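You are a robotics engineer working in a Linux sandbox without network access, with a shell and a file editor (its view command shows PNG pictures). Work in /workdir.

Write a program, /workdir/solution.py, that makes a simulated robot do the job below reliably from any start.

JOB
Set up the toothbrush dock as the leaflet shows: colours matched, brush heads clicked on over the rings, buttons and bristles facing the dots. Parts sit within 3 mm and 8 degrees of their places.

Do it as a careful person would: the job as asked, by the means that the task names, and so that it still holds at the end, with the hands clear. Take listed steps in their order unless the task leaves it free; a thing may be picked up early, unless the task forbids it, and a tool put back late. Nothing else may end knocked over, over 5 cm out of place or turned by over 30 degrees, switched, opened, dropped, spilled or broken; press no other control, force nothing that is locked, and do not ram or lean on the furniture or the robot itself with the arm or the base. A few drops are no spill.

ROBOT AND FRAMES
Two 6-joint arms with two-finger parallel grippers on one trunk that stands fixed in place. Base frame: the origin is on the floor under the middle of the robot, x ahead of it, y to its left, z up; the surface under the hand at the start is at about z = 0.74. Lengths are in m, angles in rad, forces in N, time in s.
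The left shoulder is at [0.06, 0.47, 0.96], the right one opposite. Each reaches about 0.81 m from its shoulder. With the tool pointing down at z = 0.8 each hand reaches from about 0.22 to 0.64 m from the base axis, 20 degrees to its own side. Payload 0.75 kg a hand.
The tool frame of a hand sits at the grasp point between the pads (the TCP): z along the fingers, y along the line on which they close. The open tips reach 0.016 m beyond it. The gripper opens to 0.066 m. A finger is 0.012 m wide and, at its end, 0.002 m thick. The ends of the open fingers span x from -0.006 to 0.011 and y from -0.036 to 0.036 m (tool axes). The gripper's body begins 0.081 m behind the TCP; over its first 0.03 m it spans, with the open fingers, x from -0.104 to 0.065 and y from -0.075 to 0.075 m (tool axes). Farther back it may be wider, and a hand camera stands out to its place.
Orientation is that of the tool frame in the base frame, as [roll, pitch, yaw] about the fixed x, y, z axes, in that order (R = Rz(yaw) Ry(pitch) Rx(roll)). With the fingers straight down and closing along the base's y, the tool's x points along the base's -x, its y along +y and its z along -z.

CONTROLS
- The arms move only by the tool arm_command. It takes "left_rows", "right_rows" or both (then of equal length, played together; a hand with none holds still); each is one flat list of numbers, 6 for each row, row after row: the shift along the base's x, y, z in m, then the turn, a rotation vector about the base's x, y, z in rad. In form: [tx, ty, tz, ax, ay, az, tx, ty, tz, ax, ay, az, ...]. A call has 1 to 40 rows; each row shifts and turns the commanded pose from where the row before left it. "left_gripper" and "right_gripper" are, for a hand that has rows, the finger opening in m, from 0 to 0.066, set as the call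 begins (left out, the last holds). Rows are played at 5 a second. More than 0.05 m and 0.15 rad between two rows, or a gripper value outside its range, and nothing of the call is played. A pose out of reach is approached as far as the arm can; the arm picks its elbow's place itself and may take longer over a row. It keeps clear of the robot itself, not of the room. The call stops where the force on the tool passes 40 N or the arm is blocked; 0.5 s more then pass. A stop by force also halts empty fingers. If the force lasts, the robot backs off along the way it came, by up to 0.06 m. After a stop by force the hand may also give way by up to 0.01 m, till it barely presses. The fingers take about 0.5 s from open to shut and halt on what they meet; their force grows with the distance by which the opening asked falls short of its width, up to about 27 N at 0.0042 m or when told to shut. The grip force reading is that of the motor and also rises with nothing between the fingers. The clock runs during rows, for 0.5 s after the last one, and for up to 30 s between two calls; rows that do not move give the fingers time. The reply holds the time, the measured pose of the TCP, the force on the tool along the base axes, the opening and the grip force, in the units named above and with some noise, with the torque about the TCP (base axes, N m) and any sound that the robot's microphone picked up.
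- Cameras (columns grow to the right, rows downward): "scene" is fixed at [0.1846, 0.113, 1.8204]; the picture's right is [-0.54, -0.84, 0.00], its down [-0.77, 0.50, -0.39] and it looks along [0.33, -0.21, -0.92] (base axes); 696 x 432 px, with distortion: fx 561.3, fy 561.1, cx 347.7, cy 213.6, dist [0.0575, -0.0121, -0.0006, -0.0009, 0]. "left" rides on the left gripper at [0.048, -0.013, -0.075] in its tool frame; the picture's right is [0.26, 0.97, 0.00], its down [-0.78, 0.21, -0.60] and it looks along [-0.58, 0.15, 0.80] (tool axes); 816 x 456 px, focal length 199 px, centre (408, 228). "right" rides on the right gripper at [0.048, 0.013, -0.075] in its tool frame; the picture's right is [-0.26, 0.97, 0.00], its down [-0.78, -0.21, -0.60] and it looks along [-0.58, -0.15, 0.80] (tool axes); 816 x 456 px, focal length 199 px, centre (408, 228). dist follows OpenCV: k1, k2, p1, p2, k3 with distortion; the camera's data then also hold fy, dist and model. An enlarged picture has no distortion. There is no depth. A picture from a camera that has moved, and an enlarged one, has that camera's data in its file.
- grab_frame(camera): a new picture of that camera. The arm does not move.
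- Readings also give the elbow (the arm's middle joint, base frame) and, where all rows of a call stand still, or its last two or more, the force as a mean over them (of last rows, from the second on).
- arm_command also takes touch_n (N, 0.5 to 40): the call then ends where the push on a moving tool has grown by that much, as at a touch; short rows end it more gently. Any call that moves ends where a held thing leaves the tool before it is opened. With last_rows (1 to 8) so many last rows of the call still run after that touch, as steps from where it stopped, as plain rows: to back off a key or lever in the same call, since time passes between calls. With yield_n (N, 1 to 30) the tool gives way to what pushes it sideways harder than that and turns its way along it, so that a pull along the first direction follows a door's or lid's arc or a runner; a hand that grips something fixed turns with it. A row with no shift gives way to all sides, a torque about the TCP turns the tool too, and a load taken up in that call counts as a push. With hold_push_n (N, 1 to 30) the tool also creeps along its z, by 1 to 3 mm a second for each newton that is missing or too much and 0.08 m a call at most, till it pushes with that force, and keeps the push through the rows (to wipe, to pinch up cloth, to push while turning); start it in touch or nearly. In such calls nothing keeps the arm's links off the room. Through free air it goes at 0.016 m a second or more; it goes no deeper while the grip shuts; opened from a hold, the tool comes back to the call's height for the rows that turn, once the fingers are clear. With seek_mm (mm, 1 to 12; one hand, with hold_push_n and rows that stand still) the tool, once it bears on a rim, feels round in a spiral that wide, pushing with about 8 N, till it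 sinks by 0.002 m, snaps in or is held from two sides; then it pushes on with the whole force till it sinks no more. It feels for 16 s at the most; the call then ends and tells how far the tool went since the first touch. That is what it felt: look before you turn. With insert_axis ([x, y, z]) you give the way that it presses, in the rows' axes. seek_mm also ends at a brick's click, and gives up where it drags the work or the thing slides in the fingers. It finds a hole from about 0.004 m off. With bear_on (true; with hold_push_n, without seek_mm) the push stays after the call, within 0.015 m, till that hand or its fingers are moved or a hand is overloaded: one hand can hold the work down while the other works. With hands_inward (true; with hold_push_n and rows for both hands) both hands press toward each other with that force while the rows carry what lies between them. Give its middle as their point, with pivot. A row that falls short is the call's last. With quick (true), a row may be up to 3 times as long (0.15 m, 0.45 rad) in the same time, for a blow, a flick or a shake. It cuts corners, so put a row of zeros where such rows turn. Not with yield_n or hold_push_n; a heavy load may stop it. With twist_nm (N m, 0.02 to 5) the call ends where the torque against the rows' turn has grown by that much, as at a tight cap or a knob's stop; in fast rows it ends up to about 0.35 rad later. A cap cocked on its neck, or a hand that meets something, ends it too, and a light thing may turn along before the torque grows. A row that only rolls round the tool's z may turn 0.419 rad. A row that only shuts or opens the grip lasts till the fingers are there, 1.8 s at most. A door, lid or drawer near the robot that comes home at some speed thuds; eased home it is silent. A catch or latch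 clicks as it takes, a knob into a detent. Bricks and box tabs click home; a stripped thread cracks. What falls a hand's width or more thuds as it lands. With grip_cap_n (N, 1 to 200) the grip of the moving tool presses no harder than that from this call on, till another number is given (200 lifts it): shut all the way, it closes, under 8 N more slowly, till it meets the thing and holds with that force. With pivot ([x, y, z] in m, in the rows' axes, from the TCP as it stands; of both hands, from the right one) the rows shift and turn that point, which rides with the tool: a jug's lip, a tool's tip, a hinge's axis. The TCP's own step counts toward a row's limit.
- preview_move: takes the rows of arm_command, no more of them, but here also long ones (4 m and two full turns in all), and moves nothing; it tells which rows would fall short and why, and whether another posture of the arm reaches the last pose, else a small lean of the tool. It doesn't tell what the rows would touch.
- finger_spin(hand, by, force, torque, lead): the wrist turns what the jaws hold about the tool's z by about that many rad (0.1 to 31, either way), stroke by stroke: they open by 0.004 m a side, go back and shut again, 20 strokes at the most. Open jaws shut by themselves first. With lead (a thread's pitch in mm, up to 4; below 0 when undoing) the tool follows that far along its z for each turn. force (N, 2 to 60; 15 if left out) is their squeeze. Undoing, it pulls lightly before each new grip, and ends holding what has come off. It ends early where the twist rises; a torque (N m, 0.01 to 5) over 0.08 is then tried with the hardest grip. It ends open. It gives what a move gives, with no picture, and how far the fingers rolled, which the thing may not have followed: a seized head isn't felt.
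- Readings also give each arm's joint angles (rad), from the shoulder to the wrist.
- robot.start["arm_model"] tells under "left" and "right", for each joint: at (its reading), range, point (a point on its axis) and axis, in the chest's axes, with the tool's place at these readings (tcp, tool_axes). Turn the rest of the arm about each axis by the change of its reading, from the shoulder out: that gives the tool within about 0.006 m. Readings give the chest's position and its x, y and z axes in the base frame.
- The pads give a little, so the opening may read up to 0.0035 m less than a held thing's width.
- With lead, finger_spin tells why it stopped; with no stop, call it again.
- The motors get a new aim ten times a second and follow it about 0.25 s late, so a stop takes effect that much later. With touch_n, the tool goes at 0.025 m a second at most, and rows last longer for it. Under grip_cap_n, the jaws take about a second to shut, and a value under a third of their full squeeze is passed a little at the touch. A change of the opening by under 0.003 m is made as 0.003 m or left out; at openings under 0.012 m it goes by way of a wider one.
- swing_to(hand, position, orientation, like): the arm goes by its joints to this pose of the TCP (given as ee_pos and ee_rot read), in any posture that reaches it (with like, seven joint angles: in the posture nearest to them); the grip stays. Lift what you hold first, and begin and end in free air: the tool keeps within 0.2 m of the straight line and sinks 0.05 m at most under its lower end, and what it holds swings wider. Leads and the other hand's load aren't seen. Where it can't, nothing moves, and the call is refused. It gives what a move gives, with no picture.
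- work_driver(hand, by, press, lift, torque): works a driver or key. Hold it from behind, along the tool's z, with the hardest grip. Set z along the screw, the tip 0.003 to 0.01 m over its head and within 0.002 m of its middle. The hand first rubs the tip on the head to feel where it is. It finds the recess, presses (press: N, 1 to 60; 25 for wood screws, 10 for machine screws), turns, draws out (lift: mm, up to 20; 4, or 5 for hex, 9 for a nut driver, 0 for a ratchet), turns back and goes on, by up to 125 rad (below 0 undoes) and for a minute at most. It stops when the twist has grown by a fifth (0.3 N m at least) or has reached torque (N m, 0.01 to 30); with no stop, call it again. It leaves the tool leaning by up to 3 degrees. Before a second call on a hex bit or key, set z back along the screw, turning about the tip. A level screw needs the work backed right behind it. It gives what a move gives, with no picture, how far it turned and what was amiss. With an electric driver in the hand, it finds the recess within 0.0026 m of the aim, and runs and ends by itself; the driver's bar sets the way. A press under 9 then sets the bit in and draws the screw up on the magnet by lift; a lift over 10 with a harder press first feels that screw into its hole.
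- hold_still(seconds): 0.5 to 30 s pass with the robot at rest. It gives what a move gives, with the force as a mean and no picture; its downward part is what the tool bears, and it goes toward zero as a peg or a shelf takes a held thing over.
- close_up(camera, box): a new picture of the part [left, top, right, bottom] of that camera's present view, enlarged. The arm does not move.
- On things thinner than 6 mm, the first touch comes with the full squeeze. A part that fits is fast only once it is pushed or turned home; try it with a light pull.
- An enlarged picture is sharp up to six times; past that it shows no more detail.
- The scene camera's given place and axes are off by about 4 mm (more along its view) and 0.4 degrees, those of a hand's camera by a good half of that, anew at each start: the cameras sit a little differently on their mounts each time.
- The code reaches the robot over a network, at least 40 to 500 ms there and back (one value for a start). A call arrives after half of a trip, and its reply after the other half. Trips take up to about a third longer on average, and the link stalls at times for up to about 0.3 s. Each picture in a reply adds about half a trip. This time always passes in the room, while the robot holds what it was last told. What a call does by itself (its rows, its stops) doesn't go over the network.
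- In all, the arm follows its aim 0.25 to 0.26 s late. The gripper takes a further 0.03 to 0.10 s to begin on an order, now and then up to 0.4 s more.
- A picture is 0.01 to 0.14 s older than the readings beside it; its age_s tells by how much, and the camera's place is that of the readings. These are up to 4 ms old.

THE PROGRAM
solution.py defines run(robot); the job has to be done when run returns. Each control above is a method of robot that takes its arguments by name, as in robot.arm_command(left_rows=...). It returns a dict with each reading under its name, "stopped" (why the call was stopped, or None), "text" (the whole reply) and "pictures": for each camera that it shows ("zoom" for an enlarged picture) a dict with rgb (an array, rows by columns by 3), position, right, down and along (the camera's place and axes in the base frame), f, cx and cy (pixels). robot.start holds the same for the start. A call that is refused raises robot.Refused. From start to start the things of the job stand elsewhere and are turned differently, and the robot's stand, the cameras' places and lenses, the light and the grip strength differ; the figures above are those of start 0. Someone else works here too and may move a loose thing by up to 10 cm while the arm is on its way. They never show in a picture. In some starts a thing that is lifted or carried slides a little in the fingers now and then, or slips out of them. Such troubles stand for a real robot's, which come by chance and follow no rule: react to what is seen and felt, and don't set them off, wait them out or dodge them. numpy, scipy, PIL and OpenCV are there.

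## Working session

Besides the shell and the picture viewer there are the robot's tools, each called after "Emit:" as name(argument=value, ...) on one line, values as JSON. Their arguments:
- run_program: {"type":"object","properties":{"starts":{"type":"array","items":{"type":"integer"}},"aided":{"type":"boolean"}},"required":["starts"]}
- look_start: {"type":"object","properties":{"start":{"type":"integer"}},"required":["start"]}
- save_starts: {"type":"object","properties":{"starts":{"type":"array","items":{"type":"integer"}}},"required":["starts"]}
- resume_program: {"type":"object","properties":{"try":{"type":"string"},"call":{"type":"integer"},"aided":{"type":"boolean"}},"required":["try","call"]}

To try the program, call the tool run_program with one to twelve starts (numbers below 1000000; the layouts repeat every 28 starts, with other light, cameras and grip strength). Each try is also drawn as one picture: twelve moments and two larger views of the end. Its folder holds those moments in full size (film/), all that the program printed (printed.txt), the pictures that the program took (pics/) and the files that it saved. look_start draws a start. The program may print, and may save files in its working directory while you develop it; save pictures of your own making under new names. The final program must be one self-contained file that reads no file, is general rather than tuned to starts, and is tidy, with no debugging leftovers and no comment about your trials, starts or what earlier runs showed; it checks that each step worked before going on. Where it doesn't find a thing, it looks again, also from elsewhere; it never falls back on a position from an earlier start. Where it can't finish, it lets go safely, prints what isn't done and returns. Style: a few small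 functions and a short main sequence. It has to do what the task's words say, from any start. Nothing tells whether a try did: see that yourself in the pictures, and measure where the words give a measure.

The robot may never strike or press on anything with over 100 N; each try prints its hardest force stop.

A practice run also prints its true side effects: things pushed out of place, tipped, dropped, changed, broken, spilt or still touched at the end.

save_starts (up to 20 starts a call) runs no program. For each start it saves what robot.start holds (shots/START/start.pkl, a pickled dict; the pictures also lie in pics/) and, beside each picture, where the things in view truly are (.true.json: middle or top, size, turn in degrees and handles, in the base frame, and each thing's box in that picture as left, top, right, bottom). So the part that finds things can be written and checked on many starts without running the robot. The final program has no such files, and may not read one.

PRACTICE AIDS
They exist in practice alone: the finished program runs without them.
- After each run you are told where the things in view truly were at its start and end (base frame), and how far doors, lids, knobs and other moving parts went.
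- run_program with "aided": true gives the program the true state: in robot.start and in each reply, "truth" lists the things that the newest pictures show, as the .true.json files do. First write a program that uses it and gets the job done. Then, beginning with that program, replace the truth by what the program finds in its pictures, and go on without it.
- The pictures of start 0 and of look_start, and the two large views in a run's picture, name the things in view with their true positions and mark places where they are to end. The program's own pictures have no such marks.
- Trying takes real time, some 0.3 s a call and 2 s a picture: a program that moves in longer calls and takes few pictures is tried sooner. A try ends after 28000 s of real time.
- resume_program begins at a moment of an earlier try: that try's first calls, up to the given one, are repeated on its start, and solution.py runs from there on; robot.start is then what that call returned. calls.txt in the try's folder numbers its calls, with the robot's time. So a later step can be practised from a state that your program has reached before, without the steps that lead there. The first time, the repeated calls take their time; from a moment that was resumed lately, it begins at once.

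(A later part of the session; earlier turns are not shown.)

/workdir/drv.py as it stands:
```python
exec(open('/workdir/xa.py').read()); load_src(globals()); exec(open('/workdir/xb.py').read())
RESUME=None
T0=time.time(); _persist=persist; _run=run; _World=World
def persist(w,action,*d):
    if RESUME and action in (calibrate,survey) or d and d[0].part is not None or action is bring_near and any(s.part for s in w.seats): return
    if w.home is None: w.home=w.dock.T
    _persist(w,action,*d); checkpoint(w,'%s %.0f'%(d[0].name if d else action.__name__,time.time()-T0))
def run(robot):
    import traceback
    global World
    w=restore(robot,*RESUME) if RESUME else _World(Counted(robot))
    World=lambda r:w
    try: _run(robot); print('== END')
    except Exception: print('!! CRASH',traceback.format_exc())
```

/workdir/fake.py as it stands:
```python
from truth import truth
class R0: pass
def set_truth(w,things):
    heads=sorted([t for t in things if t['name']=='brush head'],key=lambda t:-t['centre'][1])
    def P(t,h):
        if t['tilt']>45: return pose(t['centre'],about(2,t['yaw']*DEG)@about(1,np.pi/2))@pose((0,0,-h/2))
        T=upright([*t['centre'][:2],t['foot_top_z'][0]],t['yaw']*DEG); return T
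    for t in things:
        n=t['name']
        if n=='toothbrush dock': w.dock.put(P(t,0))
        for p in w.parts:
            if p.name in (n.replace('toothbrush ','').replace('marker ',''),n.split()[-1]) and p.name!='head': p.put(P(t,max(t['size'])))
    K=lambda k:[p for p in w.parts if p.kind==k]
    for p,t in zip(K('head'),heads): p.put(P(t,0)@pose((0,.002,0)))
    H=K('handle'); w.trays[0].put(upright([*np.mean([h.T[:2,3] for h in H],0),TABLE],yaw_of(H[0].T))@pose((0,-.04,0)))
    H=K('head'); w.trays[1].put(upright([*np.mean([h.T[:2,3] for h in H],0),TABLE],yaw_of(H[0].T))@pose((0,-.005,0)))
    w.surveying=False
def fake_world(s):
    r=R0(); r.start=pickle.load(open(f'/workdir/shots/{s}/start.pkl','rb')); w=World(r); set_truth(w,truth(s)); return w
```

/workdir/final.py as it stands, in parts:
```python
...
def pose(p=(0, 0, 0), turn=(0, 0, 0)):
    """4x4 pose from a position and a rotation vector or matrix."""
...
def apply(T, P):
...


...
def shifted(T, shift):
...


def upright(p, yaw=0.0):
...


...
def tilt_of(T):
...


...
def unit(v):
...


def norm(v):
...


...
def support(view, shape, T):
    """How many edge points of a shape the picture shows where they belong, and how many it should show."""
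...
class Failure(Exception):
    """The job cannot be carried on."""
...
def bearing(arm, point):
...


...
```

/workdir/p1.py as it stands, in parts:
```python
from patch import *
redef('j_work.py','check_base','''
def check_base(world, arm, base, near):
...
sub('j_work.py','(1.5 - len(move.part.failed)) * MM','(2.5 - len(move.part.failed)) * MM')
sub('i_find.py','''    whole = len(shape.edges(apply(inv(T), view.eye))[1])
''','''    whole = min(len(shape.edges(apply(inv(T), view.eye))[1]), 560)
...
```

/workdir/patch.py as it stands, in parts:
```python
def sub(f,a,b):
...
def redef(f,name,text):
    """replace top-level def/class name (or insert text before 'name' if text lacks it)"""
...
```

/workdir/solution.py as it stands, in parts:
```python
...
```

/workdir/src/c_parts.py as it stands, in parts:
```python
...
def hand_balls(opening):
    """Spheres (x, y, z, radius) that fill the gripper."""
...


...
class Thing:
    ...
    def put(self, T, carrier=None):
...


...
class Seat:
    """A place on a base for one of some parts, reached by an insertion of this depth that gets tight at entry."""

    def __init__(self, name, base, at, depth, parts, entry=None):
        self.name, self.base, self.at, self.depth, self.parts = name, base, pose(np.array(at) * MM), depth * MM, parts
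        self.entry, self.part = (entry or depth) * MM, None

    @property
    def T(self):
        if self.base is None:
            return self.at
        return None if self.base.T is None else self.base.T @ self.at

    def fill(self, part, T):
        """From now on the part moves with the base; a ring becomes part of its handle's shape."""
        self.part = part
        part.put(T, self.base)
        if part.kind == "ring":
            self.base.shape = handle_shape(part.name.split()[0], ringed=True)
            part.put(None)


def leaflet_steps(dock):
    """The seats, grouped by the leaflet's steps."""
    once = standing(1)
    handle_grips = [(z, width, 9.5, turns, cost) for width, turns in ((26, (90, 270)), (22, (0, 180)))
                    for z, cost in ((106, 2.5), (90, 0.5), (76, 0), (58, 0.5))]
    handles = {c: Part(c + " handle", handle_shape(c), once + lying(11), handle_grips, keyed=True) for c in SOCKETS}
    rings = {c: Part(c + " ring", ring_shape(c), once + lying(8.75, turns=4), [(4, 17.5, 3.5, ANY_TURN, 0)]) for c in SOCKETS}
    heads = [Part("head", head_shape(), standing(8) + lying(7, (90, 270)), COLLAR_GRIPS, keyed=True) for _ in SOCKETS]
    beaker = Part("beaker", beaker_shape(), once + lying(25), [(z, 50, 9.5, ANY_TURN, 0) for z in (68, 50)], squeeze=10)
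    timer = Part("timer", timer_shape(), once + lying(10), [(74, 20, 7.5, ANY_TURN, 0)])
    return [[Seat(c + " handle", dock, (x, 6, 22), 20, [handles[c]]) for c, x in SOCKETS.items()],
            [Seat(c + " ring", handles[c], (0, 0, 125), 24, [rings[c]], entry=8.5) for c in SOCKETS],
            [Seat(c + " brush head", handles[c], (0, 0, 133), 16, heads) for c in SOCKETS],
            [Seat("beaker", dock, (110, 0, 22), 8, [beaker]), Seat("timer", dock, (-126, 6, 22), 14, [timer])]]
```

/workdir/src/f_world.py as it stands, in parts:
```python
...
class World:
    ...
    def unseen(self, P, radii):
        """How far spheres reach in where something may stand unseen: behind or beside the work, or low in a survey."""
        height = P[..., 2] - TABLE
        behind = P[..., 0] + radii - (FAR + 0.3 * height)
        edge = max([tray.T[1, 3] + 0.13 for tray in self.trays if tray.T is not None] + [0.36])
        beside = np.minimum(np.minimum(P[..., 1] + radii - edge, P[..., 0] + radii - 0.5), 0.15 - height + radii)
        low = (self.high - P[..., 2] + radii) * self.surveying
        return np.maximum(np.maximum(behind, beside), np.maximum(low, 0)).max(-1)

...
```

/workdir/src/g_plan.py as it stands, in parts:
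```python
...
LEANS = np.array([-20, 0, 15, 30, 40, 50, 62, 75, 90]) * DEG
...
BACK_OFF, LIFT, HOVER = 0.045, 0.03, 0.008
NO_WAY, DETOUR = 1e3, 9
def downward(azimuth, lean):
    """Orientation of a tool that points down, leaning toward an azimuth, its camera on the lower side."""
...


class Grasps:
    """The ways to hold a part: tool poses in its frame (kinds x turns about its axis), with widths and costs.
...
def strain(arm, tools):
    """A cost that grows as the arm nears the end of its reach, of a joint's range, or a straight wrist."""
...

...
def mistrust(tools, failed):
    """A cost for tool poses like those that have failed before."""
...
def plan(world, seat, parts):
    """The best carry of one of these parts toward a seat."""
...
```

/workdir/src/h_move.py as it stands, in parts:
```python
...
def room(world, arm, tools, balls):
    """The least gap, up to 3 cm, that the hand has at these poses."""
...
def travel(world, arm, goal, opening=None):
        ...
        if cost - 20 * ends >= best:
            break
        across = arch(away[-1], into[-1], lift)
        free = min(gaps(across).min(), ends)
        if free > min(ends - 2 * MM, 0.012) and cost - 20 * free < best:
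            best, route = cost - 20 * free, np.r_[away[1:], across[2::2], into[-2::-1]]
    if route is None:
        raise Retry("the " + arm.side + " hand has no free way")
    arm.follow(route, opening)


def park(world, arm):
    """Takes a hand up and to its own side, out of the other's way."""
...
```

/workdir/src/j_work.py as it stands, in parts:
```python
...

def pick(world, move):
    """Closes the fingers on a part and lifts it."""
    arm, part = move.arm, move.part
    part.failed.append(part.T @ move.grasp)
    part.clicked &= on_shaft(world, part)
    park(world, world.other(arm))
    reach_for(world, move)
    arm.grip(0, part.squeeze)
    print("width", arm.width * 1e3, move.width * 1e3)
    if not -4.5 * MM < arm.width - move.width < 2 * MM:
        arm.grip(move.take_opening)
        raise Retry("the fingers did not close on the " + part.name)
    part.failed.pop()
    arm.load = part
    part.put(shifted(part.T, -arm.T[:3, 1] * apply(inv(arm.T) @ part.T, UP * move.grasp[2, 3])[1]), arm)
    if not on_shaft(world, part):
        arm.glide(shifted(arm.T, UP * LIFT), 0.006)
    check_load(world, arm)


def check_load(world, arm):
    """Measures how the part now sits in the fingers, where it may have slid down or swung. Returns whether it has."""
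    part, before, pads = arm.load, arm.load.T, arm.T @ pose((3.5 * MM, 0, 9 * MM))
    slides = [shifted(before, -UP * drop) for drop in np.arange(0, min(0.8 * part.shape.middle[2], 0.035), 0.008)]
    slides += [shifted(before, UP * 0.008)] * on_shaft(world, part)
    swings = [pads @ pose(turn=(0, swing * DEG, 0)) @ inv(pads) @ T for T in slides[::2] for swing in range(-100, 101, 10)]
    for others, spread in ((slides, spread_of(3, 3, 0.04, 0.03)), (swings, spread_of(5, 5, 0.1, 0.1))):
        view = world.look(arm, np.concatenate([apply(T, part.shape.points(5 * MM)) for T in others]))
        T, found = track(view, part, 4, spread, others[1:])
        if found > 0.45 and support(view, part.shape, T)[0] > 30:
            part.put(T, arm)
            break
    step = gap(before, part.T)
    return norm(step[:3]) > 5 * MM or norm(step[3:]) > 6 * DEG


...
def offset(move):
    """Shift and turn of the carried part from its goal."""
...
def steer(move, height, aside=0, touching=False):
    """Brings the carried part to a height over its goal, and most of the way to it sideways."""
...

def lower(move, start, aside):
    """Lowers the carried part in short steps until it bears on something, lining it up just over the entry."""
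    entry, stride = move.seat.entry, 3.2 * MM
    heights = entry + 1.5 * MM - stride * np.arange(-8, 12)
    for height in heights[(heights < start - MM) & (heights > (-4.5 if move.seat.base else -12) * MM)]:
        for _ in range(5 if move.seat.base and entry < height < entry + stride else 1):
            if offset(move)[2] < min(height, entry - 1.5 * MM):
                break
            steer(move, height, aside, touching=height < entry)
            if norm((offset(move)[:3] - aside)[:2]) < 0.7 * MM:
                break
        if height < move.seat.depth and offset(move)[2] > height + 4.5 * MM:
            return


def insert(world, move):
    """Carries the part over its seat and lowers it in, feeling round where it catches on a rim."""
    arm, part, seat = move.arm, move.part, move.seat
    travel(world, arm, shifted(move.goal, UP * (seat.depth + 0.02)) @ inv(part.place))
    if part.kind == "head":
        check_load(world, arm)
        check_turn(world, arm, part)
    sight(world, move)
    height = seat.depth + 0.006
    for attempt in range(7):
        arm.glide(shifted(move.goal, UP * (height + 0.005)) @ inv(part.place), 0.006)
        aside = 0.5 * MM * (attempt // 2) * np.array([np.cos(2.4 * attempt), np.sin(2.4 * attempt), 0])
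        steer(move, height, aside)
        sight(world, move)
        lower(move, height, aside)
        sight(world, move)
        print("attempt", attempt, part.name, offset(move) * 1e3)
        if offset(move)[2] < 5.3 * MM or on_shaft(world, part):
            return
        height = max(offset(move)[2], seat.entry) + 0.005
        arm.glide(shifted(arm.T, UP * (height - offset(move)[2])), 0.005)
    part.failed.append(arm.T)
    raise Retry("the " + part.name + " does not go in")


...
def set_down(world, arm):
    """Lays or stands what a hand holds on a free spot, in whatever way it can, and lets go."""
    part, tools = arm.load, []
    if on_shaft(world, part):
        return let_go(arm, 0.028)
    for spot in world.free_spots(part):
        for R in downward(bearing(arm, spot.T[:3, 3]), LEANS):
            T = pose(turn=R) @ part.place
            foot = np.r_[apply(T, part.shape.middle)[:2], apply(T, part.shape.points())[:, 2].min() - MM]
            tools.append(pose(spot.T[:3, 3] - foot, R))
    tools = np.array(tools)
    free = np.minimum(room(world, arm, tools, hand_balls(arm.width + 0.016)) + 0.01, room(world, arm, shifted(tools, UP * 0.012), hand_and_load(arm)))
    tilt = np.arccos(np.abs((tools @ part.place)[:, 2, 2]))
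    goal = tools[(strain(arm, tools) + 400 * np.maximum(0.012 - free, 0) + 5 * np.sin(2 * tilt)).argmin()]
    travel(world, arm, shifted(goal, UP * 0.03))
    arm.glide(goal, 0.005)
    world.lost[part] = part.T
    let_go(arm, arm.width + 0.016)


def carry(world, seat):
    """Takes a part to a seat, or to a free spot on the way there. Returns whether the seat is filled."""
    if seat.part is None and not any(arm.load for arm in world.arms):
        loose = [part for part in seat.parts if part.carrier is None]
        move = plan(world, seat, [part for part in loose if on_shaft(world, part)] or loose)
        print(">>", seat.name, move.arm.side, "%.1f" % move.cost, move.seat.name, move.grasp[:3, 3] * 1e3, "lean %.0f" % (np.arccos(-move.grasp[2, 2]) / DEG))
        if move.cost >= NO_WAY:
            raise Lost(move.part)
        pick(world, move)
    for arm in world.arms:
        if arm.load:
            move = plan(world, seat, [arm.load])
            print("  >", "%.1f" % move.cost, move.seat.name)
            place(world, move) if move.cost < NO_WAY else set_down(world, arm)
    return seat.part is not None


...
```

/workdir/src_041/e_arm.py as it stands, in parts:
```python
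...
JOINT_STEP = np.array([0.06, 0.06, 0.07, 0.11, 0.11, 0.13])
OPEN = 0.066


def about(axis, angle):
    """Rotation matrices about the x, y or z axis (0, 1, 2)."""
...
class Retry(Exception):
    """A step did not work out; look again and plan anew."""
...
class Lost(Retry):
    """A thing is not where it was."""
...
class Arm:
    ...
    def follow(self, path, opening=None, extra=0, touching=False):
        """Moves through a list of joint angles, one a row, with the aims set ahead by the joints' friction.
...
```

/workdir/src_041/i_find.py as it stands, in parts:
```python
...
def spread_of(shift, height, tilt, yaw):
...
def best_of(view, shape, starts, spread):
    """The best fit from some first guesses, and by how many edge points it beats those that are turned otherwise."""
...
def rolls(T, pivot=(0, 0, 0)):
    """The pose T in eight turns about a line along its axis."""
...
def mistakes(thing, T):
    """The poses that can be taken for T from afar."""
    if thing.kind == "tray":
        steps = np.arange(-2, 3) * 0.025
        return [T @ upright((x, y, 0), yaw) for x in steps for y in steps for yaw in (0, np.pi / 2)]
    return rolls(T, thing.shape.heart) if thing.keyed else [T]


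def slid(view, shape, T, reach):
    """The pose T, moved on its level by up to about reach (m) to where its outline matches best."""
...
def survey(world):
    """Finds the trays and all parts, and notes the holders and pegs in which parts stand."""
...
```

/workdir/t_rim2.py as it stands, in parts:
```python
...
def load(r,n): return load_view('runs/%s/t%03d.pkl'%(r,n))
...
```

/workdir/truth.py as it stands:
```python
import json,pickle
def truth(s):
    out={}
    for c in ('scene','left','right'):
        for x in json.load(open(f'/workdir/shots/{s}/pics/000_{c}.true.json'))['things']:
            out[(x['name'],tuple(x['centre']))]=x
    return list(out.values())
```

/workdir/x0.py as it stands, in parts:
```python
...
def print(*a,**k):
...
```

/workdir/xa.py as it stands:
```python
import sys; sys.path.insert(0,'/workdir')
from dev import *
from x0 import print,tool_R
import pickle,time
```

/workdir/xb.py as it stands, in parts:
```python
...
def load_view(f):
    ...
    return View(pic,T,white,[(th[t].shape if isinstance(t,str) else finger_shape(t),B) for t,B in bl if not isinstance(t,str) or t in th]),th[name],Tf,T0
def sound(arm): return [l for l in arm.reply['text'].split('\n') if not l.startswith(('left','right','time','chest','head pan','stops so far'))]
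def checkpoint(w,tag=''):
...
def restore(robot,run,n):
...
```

```bash
cd /workdir && cat src/d_view.py; cat build.py; cat s.sh g.sh
```

```text
# ---------------------------------------------------------------- pictures

FAINT = 0.05


def tint(rgb):
    """Colour without its brightness: red against green, and blue against both."""
    r, g, b = np.moveaxis(np.log(np.asarray(rgb, np.float32) + 12), -1, 0)
    return np.stack([(r - g) * 0.707, (b - (r + g) / 2) * 0.816], -1)


def sample(image, uv):
    """Values of an image at an array (rows x columns x 2) of pixel places."""
    uv = uv.astype(np.float32)
    return cv2.remap(image, uv[..., 0], uv[..., 1], cv2.INTER_LINEAR, borderMode=cv2.BORDER_REPLICATE)


class View:
    """A picture with the pose of its camera and the shapes that may stand in the way."""

    def __init__(self, picture, T, white=(1, 1, 1), blockers=()):
        self.rgb = picture["rgb"].astype(np.float32) / np.float32(white)
        self.f = np.array([picture["f"], picture.get("fy", picture["f"])])
        self.centre = np.array([picture["cx"], picture["cy"]]) - 0.5
        if "dist" in picture:
            K = np.array([[self.f[0], 0, self.centre[0]], [0, self.f[1], self.centre[1]], [0, 0, 1]])
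            self.rgb = cv2.undistort(self.rgb, K, np.array(picture["dist"], float))
        self.size = np.array(self.rgb.shape[1::-1])
        self.T, self.blockers = T, list(blockers)
        self.soft = cv2.GaussianBlur(self.rgb, (0, 0), 0.8)
        self.tint, self.planes = tint(self.soft), {}

    @property
    def eye(self):
        return self.T[:3, 3]

    def project(self, P):
        q = apply(inv(self.T), P)
        return q[..., :2] / np.maximum(q[..., 2:], 1e-3) * self.f + self.centre

    def ray(self, uv):
        q = (np.asarray(uv, float) - self.centre) / self.f
        return unit(np.concatenate([q, np.ones(q.shape[:-1] + (1,))], -1)) @ self.T[:3, :3].T

    def at_height(self, uv, z):
        d = self.ray(uv)
        return self.eye + d * ((z - self.eye[2]) / np.minimum(d[..., 2:], -1e-3))

    def shows(self, P, border=3, skip=None):
        uv = self.project(P)
        seen = ((uv > border) & (uv < self.size - 1 - border)).all(-1)
        for shape, T in self.blockers:
            if shape is not skip:
                seen &= ~shape.hides(apply(inv(T), self.eye), apply(inv(T), P), 0.8 * MM)
        return seen

    def plane(self, kind):
        """An image that is high where the picture looks like this kind."""
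        if kind not in self.planes:
            if kind == "any":
                value = np.log(self.soft + 12)
            elif kind in ("light", "dark"):
                value = np.log(self.soft.mean(2) + 12) * (-1.5 if kind == "dark" else 1.5)
            elif kind == "shade":
                level = np.log(self.soft.mean(2) + 12)
                value = np.clip((np.percentile(level[:len(level) // 2], 60) - level) / 0.5, 0, 0.9)
            else:
                hue = unit(TINTS[kind])
                along, across = self.tint @ hue, np.abs(self.tint @ [-hue[1], hue[0]])
                value = np.clip((along - 1.6 * across) / norm(TINTS[kind]), 0, 0.9)
            self.planes[kind] = value.astype(np.float32)
        return self.planes[kind]

    def outline(self, shape, T):
        """The edges of a shape at pose T that this picture should show, with pixels and normals."""
        kinds, P, along, out = shape.edges(apply(inv(T), self.eye))
        W = apply(T, P)
        uv = self.project(W)
        tangent = unit(self.project(apply(T, P + 0.1 * MM * along)) - uv)
        normal = tangent @ np.array([[0, 1], [-1, 0]])
        normal *= np.sign((normal * (self.project(apply(T, P + 0.1 * MM * out)) - uv)).sum(1))[:, None]
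        keep = self.shows(W, skip=shape)
        return kinds[keep], P[keep], uv[keep], normal[keep]

    def contrast(self, kinds, uv, normal, width):
        """How well each place (edges x trials x 2) looks like its edge."""
        score = np.zeros(uv.shape[:2], np.float32)
        for kind in set(kinds):
            rows = kinds == kind
            off = normal[rows, None] * width
            step, change = (sample(self.plane(k), uv[rows] - off) - sample(self.plane(k), uv[rows] + off) for k in (kind, "any"))
            score[rows] = norm(change) if kind == "any" else step + (kind in TINTS) * np.clip(step, 0, 0.05) * 8 * norm(change)
        return score

    def seek_edges(self, kinds, uv, normal, reach):
        """For each edge point, how far along its normal the picture has that edge, and whether it does."""
        s = np.arange(-reach - 4, reach + 4.1, 0.5)
        places = uv[:, None] + normal[:, None] * s[:, None]
        score = self.contrast(kinds, places, normal, 1.5)
        rows = np.arange(len(uv))
        best = (np.minimum(score, 0.5 + 0.1 * score) * np.exp(-0.5 * (s / reach) ** 2) * (np.abs(s) <= reach)).argmax(1)
        best = np.clip(best, 8, len(s) - 9)
        side = normal[:, None, ::-1] * [1, -1]
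        profile = sum(sample(self.rgb, places + k * side) for k in (-1, 0, 1))
        colour = unit(profile[rows, best + 5] - profile[rows, best - 5])
        slope = gaussian_filter1d((profile * colour[:, None]).sum(2), 1.8, axis=1, order=1)
        near = best[:, None] + np.arange(-5, 6)
        peak = near[rows, slope[rows[:, None], near].argmax(1)]
        a, b, c = (slope[rows, peak + k] for k in (-1, 0, 1))
        sub = np.clip(0.5 * (a - c) / np.minimum(a - 2 * b + c, -1e-6), -1, 1)
        return s[peak] + 0.5 * sub, (score[rows, best] > FAINT) & (np.abs(peak - best) < 5)


def best_shift(view, shape, T, reach):
    """The pose T, moved across the view by up to reach pixels to where its outline matches best."""
    kinds, P, uv, normal = view.outline(shape, T)
    if len(P) < 8:
        return T
    every = slice(None, None, 1 + len(P) // 160)
    step = max(1.5, reach / 24)
    grid = np.stack(np.meshgrid(*[np.arange(-reach, reach + 0.1, step)] * 2), -1).reshape(-1, 2)
    middle = apply(T, P.mean(0))
    nearness = norm(middle - view.eye) / norm(apply(T, P[every]) - view.eye)
    score = view.contrast(kinds[every], uv[every, None] + grid * nearness[:, None, None], normal[every], max(2.0, step))
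    weight = np.array([1.0 if k in TINTS else 0.4 for k in kinds[every]])
    score = weight @ np.clip(score, -0.1, 0.5) / weight.sum() * (1 - 0.15 * (norm(grid) / reach) ** 2)
    ray = view.ray(view.project(middle) + grid[score.argmax()])
    return shifted(T, view.eye + ray * norm(middle - view.eye) - middle)


def fit(view, shape, T, spread, reach, prior=None):
    """Refine the pose T of a shape on its edges in a view.

    spread is how far (m, rad; base axes) it may differ from prior."""
    prior = T if prior is None else prior
    stiff = 1 / np.asarray(spread, float)
    for r in reach:
        kinds, P, uv, normal = view.outline(shape, T)
        if len(P) < 8:
            break
        miss, ok = view.seek_edges(kinds, uv, normal, r)
        slopes = [((view.project(apply(moved(T, d), P)) - uv) * normal).sum(1) for d in np.eye(6) * 1e-5]
        J, miss = np.array(slopes).T[ok] / 1e-5, miss[ok]
        step = np.zeros(6)
        for scale in np.geomspace(r, max(0.4, r / 5), 6):
            w = 0.5 / (1 + ((miss - J @ step) / scale) ** 2) ** 2
            step = np.linalg.solve((J.T * w) @ J + np.diag(stiff ** 2), (J.T * w) @ miss + stiff ** 2 * gap(T, prior))
        T = moved(T, step)
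    return T


def support(view, shape, T):
    """How many edge points of a shape the picture shows where they belong, and how many it should show."""
    kinds, _, uv, normal = view.outline(shape, T)
    if len(uv) == 0:
        return np.zeros(2, int)
    miss, ok = view.seek_edges(kinds, uv, normal, 2)
    return np.array([(ok & (np.abs(miss) < 1)).sum(), len(uv)])


def share(view, shape, T):
    seen, due = support(view, shape, T)
    return seen / max(due, 16)


def colour_score(view, shape, T, free=1):
    """How well the colours match the marks of a shape, up to 0.9. free masks out what is known to be something else."""
    planes = {kind: view.plane(kind) * free for kind in shape.tints}
    return sum(weight * sample(planes[kind], view.project(apply(T, p))[None, None])[0, 0] for kind, p, weight in shape.marks) / len(planes)


def proposals(view, shape, stances, free, count, allowed):
    """The scores and allowed poses on the table, near the camera, at which the colours of a wide view suit a shape best."""
    cell, levels = 3 * MM, {}
    xs, ys = (view.eye[i] + np.arange(-130, 131) * cell for i in (0, 1))
    grid = np.stack(np.meshgrid(xs, ys, 0, indexing="ij"), -1)[:, :, 0]

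    def level(kind, z):
        if (kind, z) not in levels:
            levels[kind, z] = sample(view.plane(kind) * free, view.project(grid + UP * (TABLE + (z + 1) * cell)))
        return levels[kind, z]

    scores = np.zeros((len(stances),) + grid.shape[:2], np.float32)
    for score, stance in zip(scores, stances):
        for kind, p, weight in shape.marks:
            x, y, z = np.rint(apply(stance, p) / cell).astype(int)
            score += weight * np.roll(level(kind, z), (-x, -y), (0, 1))
    best = scores.max(0) / len(shape.tints)
    best[(norm(grid[..., :2] - view.eye[:2]) > 0.33) | ~allowed(grid)] = 0
    for _ in range(count):
        i, j = np.unravel_index(best.argmax(), best.shape)
        yield best[i, j], shifted(stances[scores[:, i, j].argmax()], grid[i, j] + UP * TABLE)
        best[norm(grid - grid[i, j]) < 0.03] = 0
import glob,re,ast,sys
HEAD='''"""Sets up the toothbrush dock: handles, rings, brush heads, then beaker and timer.

Parts are found and measured by fitting their outlines to the hand cameras' pictures. Every carry is
planned from those measurements, corrected by sight on the way, and checked before the next one begins.
"""
'''
out=''
for f in sorted(glob.glob('/workdir/src/*.py')):
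    s=open(f).read()
    if 'z_main' not in f:
        s=''.join(l for l in s.splitlines(True) if not re.match(r'\s*(print\((?!"Trying again)|note\()',l))
    s=s.replace('def note(*a):\n    pass\n\n\n','')
    out+=s
out=HEAD+out
tree=ast.parse(out)
names=[n.id for n in ast.walk(tree) if isinstance(n,ast.Name) and isinstance(n.ctx,ast.Load)]+[n.attr for n in ast.walk(tree) if isinstance(n,ast.Attribute) and isinstance(n.ctx,ast.Load)]
for n in ast.walk(tree):
    if isinstance(n,(ast.FunctionDef,ast.ClassDef)) and n.name not in names and n.name not in('run','__init__'): print('unused def',n.name)
    if isinstance(n,ast.Attribute) and isinstance(n.ctx,ast.Store) and n.attr not in names: print('unused attr',n.attr)
    if isinstance(n,ast.FunctionDef):
        loc={m.id for m in ast.walk(n) if isinstance(m,ast.Name) and isinstance(m.ctx,ast.Load)}
        for v in {m.id for m in ast.walk(n) if isinstance(m,ast.Name) and isinstance(m.ctx,ast.Store)}|{a.arg for a in n.args.args}:
            if v not in loc and v not in('_','self'): print('unused local',n.name,v)
for n in tree.body:
    if isinstance(n,ast.Assign):
        for m in ast.walk(n):
            if isinstance(m,ast.Name) and isinstance(m.ctx,ast.Store) and m.id not in names: print('unused const',m.id)
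open('/workdir/final.py','w').write(out); print(len(out.splitlines()),'lines; longest',max(map(len,out.splitlines())))
#!/bin/bash
# s.sh NNN : one summary per start
for d in runs/$1_start*; do echo "## $d $(grep -c '^attempt [1-9]' $d/out.txt) re-attempts; $(grep -E '^== checkpoint' $d/out.txt | sed -n 2p | cut -c14-); last: $(grep -E '^==' $d/out.txt | tail -2 | cut -c4- | tr '\n' ' ') $(grep -E '^(Stopped|Not in|The dock)' $d/out.txt | cut -c1-90| tr '\n' ' ')"; grep -E "^(!!|Trying|  !!.*stopped|  !!.*thud|>> drag)" $d/out.txt | grep -v "heard: snap'\] None" | cut -c1-130 | uniq -c | head -${2:-8}; done
#!/bin/bash
# g.sh run_startS : short log
grep -E "^(==|>>|!!|  !!|Trying|Stopped|Not in|The dock|placed|attempt [1-9])" runs/$1/out.txt | cut -c1-${2:-130}
```

```bash
cd /workdir && python3 - <<'E'
import glob,re,numpy as np,collections
Z=collections.defaultdict(list)
for f in glob.glob('runs/04[0-3]_start*/out.txt'):
    for l in open(f):
        m=re.match(r'attempt (\d) (.*?) \[(.*)\]',l)
        if m: Z[m[2].split()[-1]].append([float(x) for x in m[3].split()][2])
for k,v in Z.items():
    v=np.array(v); print(k,len(v),dict(sorted(collections.Counter(np.round(v).astype(int).tolist()).items())))
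E
```

```text
handle 357 {-1: 12, 0: 143, 1: 11, 2: 2, 3: 2, 5: 1, 6: 1, 8: 1, 13: 2, 14: 2, 15: 3, 16: 2, 17: 15, 18: 25, 19: 10, 20: 27, 21: 67, 22: 30, 23: 1}
ring 111 {-10: 1, -2: 1, -1: 7, 0: 65, 1: 22, 2: 7, 4: 1, 5: 1, 9: 5, 10: 1}
head 136 {-1: 3, 0: 1, 2: 1, 3: 6, 4: 8, 5: 13, 6: 15, 7: 1, 8: 4, 9: 5, 10: 16, 11: 20, 12: 6, 13: 1, 14: 1, 15: 8, 16: 23, 17: 2, 18: 2}
timer 40 {-2: 1, -1: 1, 0: 2, 1: 24, 8: 1, 11: 1, 14: 3, 41: 1, 47: 1, 48: 3, 49: 1, 50: 1}
beaker 30 {-2: 1, -1: 1, 0: 25, 1: 1, 2: 1, 6: 1}
```

```bash
cd /workdir && cat off.py patch.py; grep -n "def fake_world" -A25 fake.py; grep -n "Trying\|>>" runs/043_start127/out.txt | head -30 | cut -c1-150; ls runs/043_start127/ck*
```

```text
import sys
exec(open('/workdir/xa.py').read().replace("from x0 import print,tool_R","")); load_src(globals()); exec(open('/workdir/xb.py').read())
track=_track
def note(*a): pass
def sub(f,a,b):
    s=open('/workdir/src/'+f).read(); assert s.count(a)==1,(f,a,s.count(a)); open('/workdir/src/'+f,'w').write(s.replace(a,b))
def redef(f,name,text):
    """replace top-level def/class name (or insert text before 'name' if text lacks it)"""
    import re
    s=open('/workdir/src/'+f).read()
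    m=re.search(r'^(def|class) '+name+r'\b.*?(?=^\S|\Z)',s,re.S|re.M)
    m=re.search(r'^(?:def|class) '+name+r'\b[^\n]*\n(?:(?:[ \t][^\n]*)?\n)*',s+'\n',re.M)
    assert m,name
    new=s[:m.start()]+(text.strip('\n')+'\n\n\n' if text.strip() else '')+s[m.end():]
    open('/workdir/src/'+f,'w').write(new.rstrip('\n')+'\n')
18:def fake_world(s):
19-    r=R0(); r.start=pickle.load(open(f'/workdir/shots/{s}/start.pkl','rb')); w=World(r); set_truth(w,truth(s)); return w
59:>> yellow handle left 10.1 spot [ 1.8  0.  96.7] lean 15
81:>> yellow handle right 0.3 yellow handle [ 0.   0.  82.9] lean 30
112:>> blue handle left 9.5 spot [ 0.   0.  82.9] lean 30
134:>> blue handle right 0.1 blue handle [ 0.   0.  82.9] lean 30
167:>> pink handle left 9.4 spot [ 0.   0.  82.9] lean 30
177:Trying again: stopped in row 7 (left hand): the held thing left the tool; the commanded pose is now the measured one
179:>> pink handle right 1006.3 pink handle [  0.    0.  112.9] lean 30
180:Trying again: the pink handle is not where it was
182:>> pink handle right 1006.3 pink handle [  0.    0.  112.9] lean 30
183:Trying again: the pink handle is not where it was
185:>> pink handle right 1006.2 pink handle [  0.    0.  112.9] lean 30
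186:Trying again: the pink handle is not where it was
188:>> pink handle right 1006.2 pink handle [  0.    0.  112.9] lean 30
189:Trying again: the pink handle is not where it was
191:>> pink handle right 1006.2 pink handle [  0.    0.  112.9] lean 30
192:Trying again: the pink handle is not where it was
194:>> pink handle right 1006.2 pink handle [  0.    0.  112.9] lean 30
195:Trying again: the pink handle is not where it was
197:>> pink handle right 1006.2 pink handle [  0.    0.  112.9] lean 30
198:Trying again: the pink handle is not where it was
200:>> pink handle right 1006.2 pink handle [  0.    0.  112.9] lean 30
201:Trying again: the pink handle is not where it was
203:>> pink handle right 1006.2 pink handle [  0.    0.  112.9] lean 30
204:Trying again: the pink handle is not where it was
206:>> pink handle right 1006.2 pink handle [  0.    0.  112.9] lean 30
207:Trying again: the pink handle is not where it was
209:>> pink handle right 1006.2 pink handle [  0.    0.  112.9] lean 30
210:Trying again: the pink handle is not where it was
212:>> pink handle right 1006.2 pink handle [  0.    0.  112.9] lean 30
213:Trying again: the pink handle is not where it was
runs/043_start127/ck053.pkl
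runs/043_start127/ck103.pkl
runs/043_start127/ck167.pkl
runs/043_start127/ck233.pkl
```

```bash
cd /workdir && cp -r src src_043 && python3 - <<'E'
exec(open('patch.py').read())
sub('f_world.py','''        """How far spheres reach in where something may stand unseen: behind or beside the work, or low in a survey."""''',
'''        """How far spheres reach in where something may stand unseen: around the work, at the robot's stand, or low in a survey."""''')
sub('f_world.py','''        low = (self.high - P[..., 2] + radii) * self.surveying
        return np.maximum(np.maximum(behind, beside), np.maximum(low, 0)).max(-1)''',
'''        stand = 2 * (np.minimum(0.18 - P[..., 0], 0.88 - P[..., 2]) + radii)
        low = (self.high - P[..., 2] + radii) * self.surveying
        return np.max([behind, beside, stand, np.maximum(low, 0)], (0, -1))''')
sub('h_move.py','''    arm.follow(route, opening)
''','''    arm.follow(route, opening)
    if norm(gap(arm.T, goal)[:3]) > 0.035:
        raise Retry("the " + arm.side + " hand did not get there")
''')
sub('c_parts.py','''    """A place on a base for one of some parts, reached by an insertion of this depth that gets tight at entry."""

    def __init__(self, name, base, at, depth, parts, entry=None):
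        self.name, self.base, self.at, self.depth, self.parts = name, base, pose(np.array(at) * MM), depth * MM, parts
        self.entry, self.part = (entry or depth) * MM, None''',
'''    """A place on a base for one of some parts.

    The way in has this depth and gets tight at entry; within play of its end the part settles by itself."""

    def __init__(self, name, base, at, depth, parts, entry=None, play=5.3):
        self.name, self.base, self.at, self.depth, self.parts = name, base, pose(np.array(at) * MM), depth * MM, parts
        self.entry, self.play, self.part = (entry or depth) * MM, play * MM, None''')
sub('c_parts.py','entry=8.5)','entry=8.5, play=2.7)')
redef('j_work.py','lower','''
def lower(move, start, aside):
    """Lowers the carried part in short steps until it bears on something, lining it up just over the entry.

    Where it sticks part of the way in, it is pushed somewhat harder."""
    seat, stride = move.seat, 3.2 * MM
    heights = seat.entry + 1.5 * MM - stride * np.arange(-8, 12)
    for height in heights[(heights < start - MM) & (heights > -12 * MM)]:
        for _ in range(5 if seat.base and seat.entry < height < seat.entry + stride else 1):
            if offset(move)[2] < min(height, seat.entry - 1.5 * MM):
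                break
            steer(move, height, aside, touching=height < seat.entry)
            if norm((offset(move)[:3] - aside)[:2]) < 0.7 * MM:
                break
        reached = offset(move)[2]
        sticks = seat.base and move.part.kind != "head" and 2 * MM < reached < seat.entry - 2.5 * MM
        at_end = seat.base and height < stride - 4.5 * MM and not sticks
        if at_end or (height < seat.depth and reached > height + (9 if sticks else 4.5) * MM):
            return
''')
sub('j_work.py','if offset(move)[2] < 5.3 * MM or on_shaft','if offset(move)[2] < seat.play or on_shaft')
sub('j_work.py','''    part.put(shifted(part.T, -arm.T[:3, 1] * apply(inv(arm.T) @ part.T, UP * move.grasp[2, 3])[1]), arm)
''','''    part.put(arm.T @ squared(inv(arm.T) @ part.T), arm)
''')
sub('j_work.py','''def pick(world, move):''','''def squared(T):
    """The pose that a part at T (tool frame) takes between closing fingers: centred, with its axis along the pads."""
    pivot = apply(T, UP * apply(inv(T), PADS)[2])
    return pose(pivot * [1, 0, 1], np.cross(T[:3, 2], unit(T[:3, 2] * [1, 0, 1]))) @ pose(-pivot) @ T


def pick(world, move):''')
sub('j_work.py','''    part, before, pads = arm.load, arm.load.T, arm.T @ pose((3.5 * MM, 0, 9 * MM))''','''    part, before, pads = arm.load, arm.load.T, arm.T @ pose(PADS)''')
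sub('e_arm.py','OPEN = 0.066\n','OPEN, PADS = 0.066, np.array([3.5, 0, 9]) * MM\n')
s=open('src/g_plan.py').read()
s+='''

def askew(world, move):
    """Turns the grasp about the vertical for a lying part that cannot be reached squarely; closing fingers swing it round."""
    part, grasps = move.part, Grasps(move.part)
    for arm in world.arms:
        for skew in np.arange(-36, 37, 12) * DEG:
            tools = part.T @ grasps.poses
            tools[..., :3, :3] = about(2, skew) @ tools[..., :3, :3]
            costs = grasps.costs + (skew / 0.3) ** 2 + (tools[..., 2, 1] / 0.1) ** 2 + mistrust(tools, part.failed)
            costs += strain(arm, tools) + strain(arm, shifted(tools, UP * LIFT))
            costs[costs < NO_WAY] += NO_WAY * (room(world, arm, tools[costs < NO_WAY], hand_balls(OPEN)) < -0.5 * MM)
            if costs.min() < move.cost:
                kind, at = np.unravel_index(costs.argmin(), costs.shape)
                move.cost, move.arm, move.width, move.take_opening = costs.min(), arm, grasps.widths[kind], OPEN
                move.grasp = inv(part.T) @ tools[kind, at]
'''
open('src/g_plan.py','w').write(s)
sub('j_work.py','''        if move.cost >= NO_WAY:
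            raise Lost(move.part)''','''        if move.cost >= NO_WAY and tilt_of(move.part.T) > 1:
            askew(world, move)
            print(">> askew", move.arm.side, "%.1f" % move.cost, move.part.T[:3, 2] @ (move.part.T @ move.grasp)[:3, 1], move.width)
        if move.cost >= NO_WAY:
            raise Lost(move.part)''')
sub('i_find.py','''    return rolls(T, thing.shape.heart) if thing.keyed else [T]''','''    if thing.kind == "ring" and T[2, 3] > TABLE + 0.1:
        return [T] + [cocked @ pose(UP * 4 * MM, (0.4, 0, 0)) for cocked in rolls(T)]
    return rolls(T, thing.shape.heart) if thing.keyed else [T]''')
s=open('xb.py').read()
s=s.replace("if not l.startswith(('left','right','time','chest','head pan','stops so far'))]","if not l.startswith(('left','right','time','chest','head pan','stops so far')) or 'out of reach' in l]")
open('xb.py','w').write(s)
E
cat > t_cock.py <<'E'
exec(open('off.py').read())
for n in (152,153,154):
    view,th,Tf,T0=load_view('runs/043_start124/t%03d.pkl'%n)
    T=upright(Tf[:3,3]*[1,1,0]+[0,0,0.887],0)
    for tilt in (0.02,0.1,0.2):
        spread=spread_of(10,4,tilt,0.3)
        B,lead=best_of(view,th.shape,[slid(view,th.shape,s,0.014) for s in mistakes(th,T)],spread)
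        print(n,tilt,support(view,th.shape,B),tilt_of(B)/DEG,B[:3,3]*1e3,B[:3,2]*100)
E
python3 t_cock.py
cat > t_askew.py <<'E'
exec(open('off.py').read())
import time
w=restore(None,'043_start127',233)
part=[p for p in w.parts if p.name=='pink handle'][0]; seat=[s for s in w.seats if s.name=='pink handle'][0]
import glob
_,_,Tf,_=load_view(sorted(glob.glob('runs/043_start127/t*.pkl'))[-1])
part.put(Tf); print(Tf*1e3)
t=time.time(); m=plan(w,seat,[part]); print(m.cost,time.time()-t)
t=time.time(); askew(w,m); print(m.cost,time.time()-t,m.arm.side,m.width,(part.T@m.grasp)*100)
print(squared(inv(m.grasp))*100)
E
python3 t_askew.py
```

```text
152 0.02 [77 91] 23.233673887443988 [573.3 -55.6 889.8] [30.  25.7 91.9]
152 0.1 [77 91] 23.93208584937812 [573.  -56.  890.4] [30.6 26.6 91.4]
152 0.2 [78 91] 23.849885438959834 [573.  -56.  890.3] [30.4 26.7 91.5]
153 0.02 [67 86] 23.42052843703205 [572.6 -55.5 890.8] [30.4 25.7 91.8]
153 0.1 [65 81] 22.640737377993474 [572.8 -54.9 890.1] [30.3 23.7 92.3]
153 0.2 [67 86] 23.646452815722647 [572.6 -55.6 890.9] [31.  25.5 91.6]
154 0.02 [64 79] 22.991784310426436 [574.3 -56.1 889.8] [28.7 26.5 92.1]
154 0.1 [61 68] 21.305024169655773 [575.8 -56.2 888.1] [22.7 28.4 93.2]
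154 0.2 [62 73] 22.505624695893445 [575.4 -56.2 888.5] [25.8 28.3 92.4]
[[ -992.5    -0.4  -122.5   657.3]
 [  122.5    -2.   -992.5   199.1]
 [    0.1 -1000.      2.1   755.7]
 [    0.      0.      0.   1000. ]]
1006.2442217858312 15.050040245056152
1006.2442217858312 0.07386088371276855 right 0.026000000000000002 [[  6.2  99.2  10.6  64.4]
 [ 49.8 -12.2  85.8   8.7]
 [ 86.5  -0.  -50.2  75.6]
 [  0.    0.    0.  100. ]]
[[  -0.   -86.6  -50.     5.6]
 [-100.     0.     0.     0. ]
 [   0.    50.   -86.6    9.8]
 [   0.     0.     0.   100. ]]
```

```bash
cd /workdir && python3 - <<'E'
exec(open('patch.py').read())
redef('g_plan.py','askew','''
def askew(world, move):
    """Turns the grasp about the vertical for a lying part that cannot be reached as it should; closing fingers swing it round."""
    part, grasps = move.part, Grasps(move.part)
    for arm in world.arms:
        for skew in np.add.outer((0, 180), np.arange(-36, 37, 12)).ravel() * DEG:
            pads = part.T @ grasps.poses @ pose(PADS)
            pads[..., :3, :3] = about(2, skew) @ pads[..., :3, :3]
            tools = pads @ pose(-PADS)
            costs = grasps.costs + (np.sin(skew) / 0.3) ** 2 - 3 * np.cos(skew) + (tools[..., 2, 1] / 0.1) ** 2
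            costs += strain(arm, tools) + strain(arm, shifted(tools, UP * LIFT)) + mistrust(tools, part.failed) + 3
            costs[costs < NO_WAY] += NO_WAY * (room(world, arm, tools[costs < NO_WAY], hand_balls(OPEN)) < -0.5 * MM)
            if costs.min() < min(move.cost, NO_WAY):
                kind, at = np.unravel_index(costs.argmin(), costs.shape)
                move.cost, move.arm, move.width, move.take_opening = costs.min(), arm, grasps.widths[kind], OPEN
                move.grasp = inv(part.T) @ tools[kind, at]
''')
sub('j_work.py','''        for R in downward(bearing(arm, spot.T[:3, 3]), LEANS):''','''        for R in downward(bearing(arm, spot.T[:3, 3]) + np.array([[0], [1.2], [-1.2]]), LEANS).reshape(-1, 3, 3):''')
sub('j_work.py','''    tilt = np.arccos(np.abs((tools @ part.place)[:, 2, 2]))
    goal = tools[(strain(arm, tools) + 400 * np.maximum(0.012 - free, 0) + 5 * np.sin(2 * tilt)).argmin()]''',
'''    axes = (tools @ part.place)[:, :3, 2]
    awkward = 10 * np.abs(axes[:, 2]) * norm(axes[:, :2]) + 2 * axes[:, 0] + 10 * tools[:, 0, 3]
    goal = tools[(strain(arm, tools) + 400 * np.maximum(0.012 - free, 0) + awkward).argmin()]''')
E
python3 t_askew.py; sed -n 160,179p runs/043_start127/out.txt | cut -c1-200; grep -n "" runs/043_start127/calls.txt | sed -n '234,262p' | cut -c1-120
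```

```text
[[ -992.5    -0.4  -122.5   657.3]
 [  122.5    -2.   -992.5   199.1]
 [    0.1 -1000.      2.1   755.7]
 [    0.      0.      0.   1000. ]]
1006.2442217858312 14.633325815200806
12.779115040712515 0.12170600891113281 left 0.026000000000000002 [[ 37.2 -87.5  31.1  64.4]
 [-67.1 -48.4 -56.1  13.3]
 [ 64.1  -0.  -76.7  75.8]
 [  0.    0.    0.  100. ]]
[[ -3.  -63.9  76.8  -5.2]
 [ 99.9   0.2   4.1  -0.3]
 [ -2.7  76.9  63.9  -4. ]
 [  0.    0.    0.  100. ]]
  t083 c227 blue handle 0.77 [ 0.2 -0.4  0.5 -5.9  2.4 -3. ] z1.0 TRUE [0.3 1.7 1.5] dyaw 0.8 tilt 0
  t084 c228 dock 0.82 [ 0.1 -0.   0.   0.5  0.9 -0.7] z2.5 TRUE [1.  1.7 0.8] dyaw 0.4 tilt 0
attempt 0 blue handle [  2.3   0.6  -0.1   5.2 -11.4  -7.2]
  t085 c232 dock 0.85 [ 0.1 -0.2  0.3 -1.3 -0.9  0.4] z3.0 TRUE [0.9 1.9 0.5] dyaw 0.3 tilt 0
  t086 c233 blue handle 0.83 [  1.3   0.4   0.    3.8 -10.9  -3.4] z1.8 TRUE [1.2 1.7 1. ] dyaw 0.5 tilt 0
placed blue handle blue handle 0.83 [  1.3   0.4   0.    3.8 -10.9  -3.4]
== checkpoint 233 blue handle 1039
>> pink handle left 9.4 spot [ 0.   0.  82.9] lean 30
  t087 c236 pink handle 0.87 [ 1.2  0.9  1.8 -0.2 -1.4 -2.7] z2.6 TRUE [-1.7  2.5 -0.8] dyaw 0.9 tilt 0
  t088 c238 pink handle 0.79 [-0.4  0.6 -0.5  7.8  1.  -4.4] z1.8 TRUE [-1.4  2.5 -0.3] dyaw 1.2 tilt 0
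  t089 c240 pink handle 0.89 [ 0.3  0.  -0.   2.2 -1.9 -4.8] z1.5 TRUE [-1.6  2.7 -0.2] dyaw 1.4 tilt 0
  t090 c242 pink handle 0.89 [-0.1 -0.1 -0.1 -4.7  0.5 -2.7] z1.0 TRUE [-1.6  2.4 -0.2] dyaw 1.6 tilt 0
pick miss [ 0.2 -0.4 -0.4]
width 21.2 22.0
  t091 c245 pink handle 0.87 [-0.  -1.5  0.3  0.9 -0.4 -3.9] z1.0 TRUE [-0.7  2.4 -0.7] dyaw 2.0 tilt 0
  > 9.3 spot
  !! c246 left ['stopped in row 7 (left hand): the held thing left the tool; the commanded pose is now the measured one'] stopped in row 7 (left hand): the held thing left the tool; the commanded pose
Trying again: stopped in row 7 (left hand): the held thing left the tool; the commanded pose is now the measured one
  t092 c257 pink handle OK 246/306/306 col 0.67 z5.7 at [656.6 200.5 756.9] yaw 173 tilt 90 lead 4 TRUE [ 1.4 -0.  -5.7] dyaw -0.1 tilt 90
>> pink handle right 1006.3 pink handle [  0.    0.  112.9] lean 30
234:234 505.9 s arm_command
235:235 511.8 s arm_command
236:236 511.9 s close_up
237:237 514.6 s arm_command
238:238 514.8 s close_up
239:239 516.7 s arm_command
240:240 516.8 s close_up
241:241 518.5 s arm_command
242:242 518.7 s grab_frame
243:243 520.0 s arm_command
244:244 522.0 s arm_command
245:245 522.2 s grab_frame
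246:246 545.2 s arm_command
247:247 546.0 s arm_command
248:248 548.2 s arm_command
249:249 554.3 s arm_command
250:250 560.2 s arm_command
251:251 560.4 s grab_frame
252:252 563.0 s arm_command
253:253 563.1 s grab_frame
254:254 565.5 s arm_command
255:255 565.7 s grab_frame
256:256 566.0 s close_up
257:257 568.1 s close_up
258:258 590.1 s arm_command
259:259 596.3 s arm_command
260:260 596.4 s grab_frame
261:261 596.8 s close_up
262:262 598.7 s close_up
```

```bash
cd /workdir && python3 - <<'E'
s=open('drv.py').read()
s=s.replace("RESUME=None\n","RESUME=None\nLEFT=[99]\n").replace("    if w.home is None:","    if d:\n        LEFT[0]-=1\n        if LEFT[0]<0: raise Failure('enough')\n    if w.home is None:")
open('drv.py','w').write(s)
E
sed "s/^RESUME=None/RESUME=('043_start127',233)/; s/^LEFT=.*/LEFT=[1]/" drv.py > solution.py
```

```text
(no output)
```

Emit:
resume_program(try="043_start127", call=233, aided=true)

```text
start 127: the program ran to its end; ended at 647 s after 70 calls; force stops 0; side effects: none; picture: runs/046_start127/film.png
truly, at the start (base frame, m): toothbrush dock middle [0.53, -0.08, 0.761], turned 34.0 degrees; teal toothbrush handle middle [0.483, 0.328, 0.82], turned -91.0 degrees; teal marker ring middle [0.347, -0.437, 0.744], turned 124.0 degrees; pink toothbrush handle middle [0.55, 0.216, 0.82], turned -91.0 degrees; pink marker ring middle [0.405, -0.501, 0.744], turned 166.0 degrees; blue toothbrush handle middle [0.48, 0.218, 0.82], turned -91.0 degrees; blue marker ring middle [0.409, -0.289, 0.749], turned 59.0 degrees; yellow toothbrush handle middle [0.553, 0.326, 0.82], turned -91.0 degrees; yellow marker ring middle [0.485, -0.408, 0.749], turned 115.0 degrees; rinse beaker middle [0.685, -0.296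, 0.781], turned 73.0 degrees; sand timer middle [0.484, 0.128, 0.78], turned -81.0 degrees; brush head middle [0.518, -0.299, 0.785], turned -90.0 degrees; brush head middle [0.518, -0.343, 0.785], turned -90.0 degrees; brush head middle [0.518, -0.387, 0.785], turned -90.0 degrees; brush head middle [0.518, -0.431, 0.785], turned -90.0 degrees; brush head tray middle [0.515, -0.365, 0.749], turned -90.0 degrees
truly, at the end (base frame, m): toothbrush dock middle [0.53, -0.08, 0.761], turned 34.0 degrees; teal toothbrush handle middle [0.483, 0.328, 0.82], turned -91.0 degrees; teal marker ring middle [0.347, -0.437, 0.744], turned 124.0 degrees; pink toothbrush handle middle [0.492, -0.098, 0.837], turned 32.0 degrees; pink marker ring middle [0.405, -0.501, 0.744], turned 166.0 degrees; blue toothbrush handle middle [0.529, -0.074, 0.837], turned 34.0 degrees; blue marker ring middle [0.409, -0.289, 0.749], turned 59.0 degrees; yellow toothbrush handle middle [0.565, -0.049, 0.837], turned 35.0 degrees; yellow marker ring middle [0.485, -0.408, 0.749], turned 115.0 degrees; rinse beaker middle [0.685, -0.296, 0.781], turned 73.0 degrees; sand timer middle [0.484, 0.128, 0.78], turned -81.0 degrees; brush head middle [0.518, -0.299, 0.785], turned -90.0 degrees; brush head middle [0.518, -0.343, 0.785], turned -90.0 degrees; brush head middle [0.518, -0.387, 0.785], turned -90.0 degrees; brush head middle [0.518, -0.431, 0.785], turned -90.0 degrees; brush head tray middle [0.515, -0.365, 0.749], turned -90.0 degrees
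```

```bash
cd /workdir && ./g.sh 046_start127
```

```text
>> pink handle left 9.4 spot [ 0.   0.  82.9] lean 30
Trying again: the pink handle has slid in the fingers
placed pink handle spot 0.86 [-0.3 -1.5  0.3  0.9 -1.2 -5.1]
>> pink handle right 0.2 pink handle [ 0.   0.  82.9] lean 30
placed pink handle pink handle 0.78 [-0.1 -0.1  0.3  1.9 -5.2 -4.9]
== checkpoint 302 pink handle 559
Stopped: enough
Not in place: teal handle, teal ring, pink ring, blue ring, yellow ring, teal brush head, pink brush head, blue brush head, yellow
== END
```

```bash
cd /workdir && sed "s/^RESUME=None/RESUME=('043_start127',233)/; s/^LEFT=.*/LEFT=[1]/; s/^    World=lambda r:w/    World=lambda r:w\n    w.robot.n=250\n    for a in w.arms: a.take(robot.start); a.slack=np.zeros(6); a.aim=a.aim_for(a.read,0)\n    p=[p for p in w.parts if p.name=='pink handle'][0]; w.lost[p]=p.T/" drv.py > solution.py
```

```text
(no output)
```

Emit:
resume_program(try="043_start127", call=250, aided=true)

```text
start 127: the program ran to its end; ended at 1019 s after 243 calls; force stops 0; side effects: tb handle pink is still touched; picture: runs/047_start127/film.png
truly, at the start (base frame, m): toothbrush dock middle [0.53, -0.08, 0.761], turned 34.0 degrees; teal toothbrush handle middle [0.483, 0.328, 0.82], turned -91.0 degrees; teal marker ring middle [0.347, -0.437, 0.744], turned 124.0 degrees; pink toothbrush handle middle [0.55, 0.216, 0.82], turned -91.0 degrees; pink marker ring middle [0.405, -0.501, 0.744], turned 166.0 degrees; blue toothbrush handle middle [0.48, 0.218, 0.82], turned -91.0 degrees; blue marker ring middle [0.409, -0.289, 0.749], turned 59.0 degrees; yellow toothbrush handle middle [0.553, 0.326, 0.82], turned -91.0 degrees; yellow marker ring middle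 [0.485, -0.408, 0.749], turned 115.0 degrees; rinse beaker middle [0.685, -0.296, 0.781], turned 73.0 degrees; sand timer middle [0.484, 0.128, 0.78], turned -81.0 degrees; brush head middle [0.518, -0.299, 0.785], turned -90.0 degrees; brush head middle [0.518, -0.343, 0.785], turned -90.0 degrees; brush head middle [0.518, -0.387, 0.785], turned -90.0 degrees; brush head middle [0.518, -0.431, 0.785], turned -90.0 degrees; brush head tray middle [0.515, -0.365, 0.749], turned -90.0 degrees
truly, at the end (base frame, m): toothbrush dock middle [0.53, -0.08, 0.761], turned 34.0 degrees; teal toothbrush handle middle [0.483, 0.328, 0.82], turned -91.0 degrees; teal marker ring middle [0.347, -0.437, 0.744], turned 124.0 degrees; pink toothbrush handle middle [0.319, 0.474, 1.018], turned 0.0 degrees; pink marker ring middle [0.405, -0.501, 0.744], turned 166.0 degrees; blue toothbrush handle middle [0.529, -0.074, 0.837], turned 34.0 degrees; blue marker ring middle [0.409, -0.289, 0.749], turned 59.0 degrees; yellow toothbrush handle middle [0.565, -0.049, 0.837], turned 35.0 degrees; yellow marker ring middle [0.485, -0.408, 0.749], turned 115.0 degrees; rinse beaker middle [0.685, -0.296, 0.781], turned 73.0 degrees; sand timer middle [0.484, 0.128, 0.78], turned -81.0 degrees; brush head middle [0.518, -0.299, 0.785], turned -90.0 degrees; brush head middle [0.518, -0.343, 0.785], turned -90.0 degrees; brush head middle [0.518, -0.387, 0.785], turned -90.0 degrees; brush head middle [0.518, -0.431, 0.785], turned -90.0 degrees; brush head tray middle [0.515, -0.365, 0.749], turned -90.0 degrees
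```

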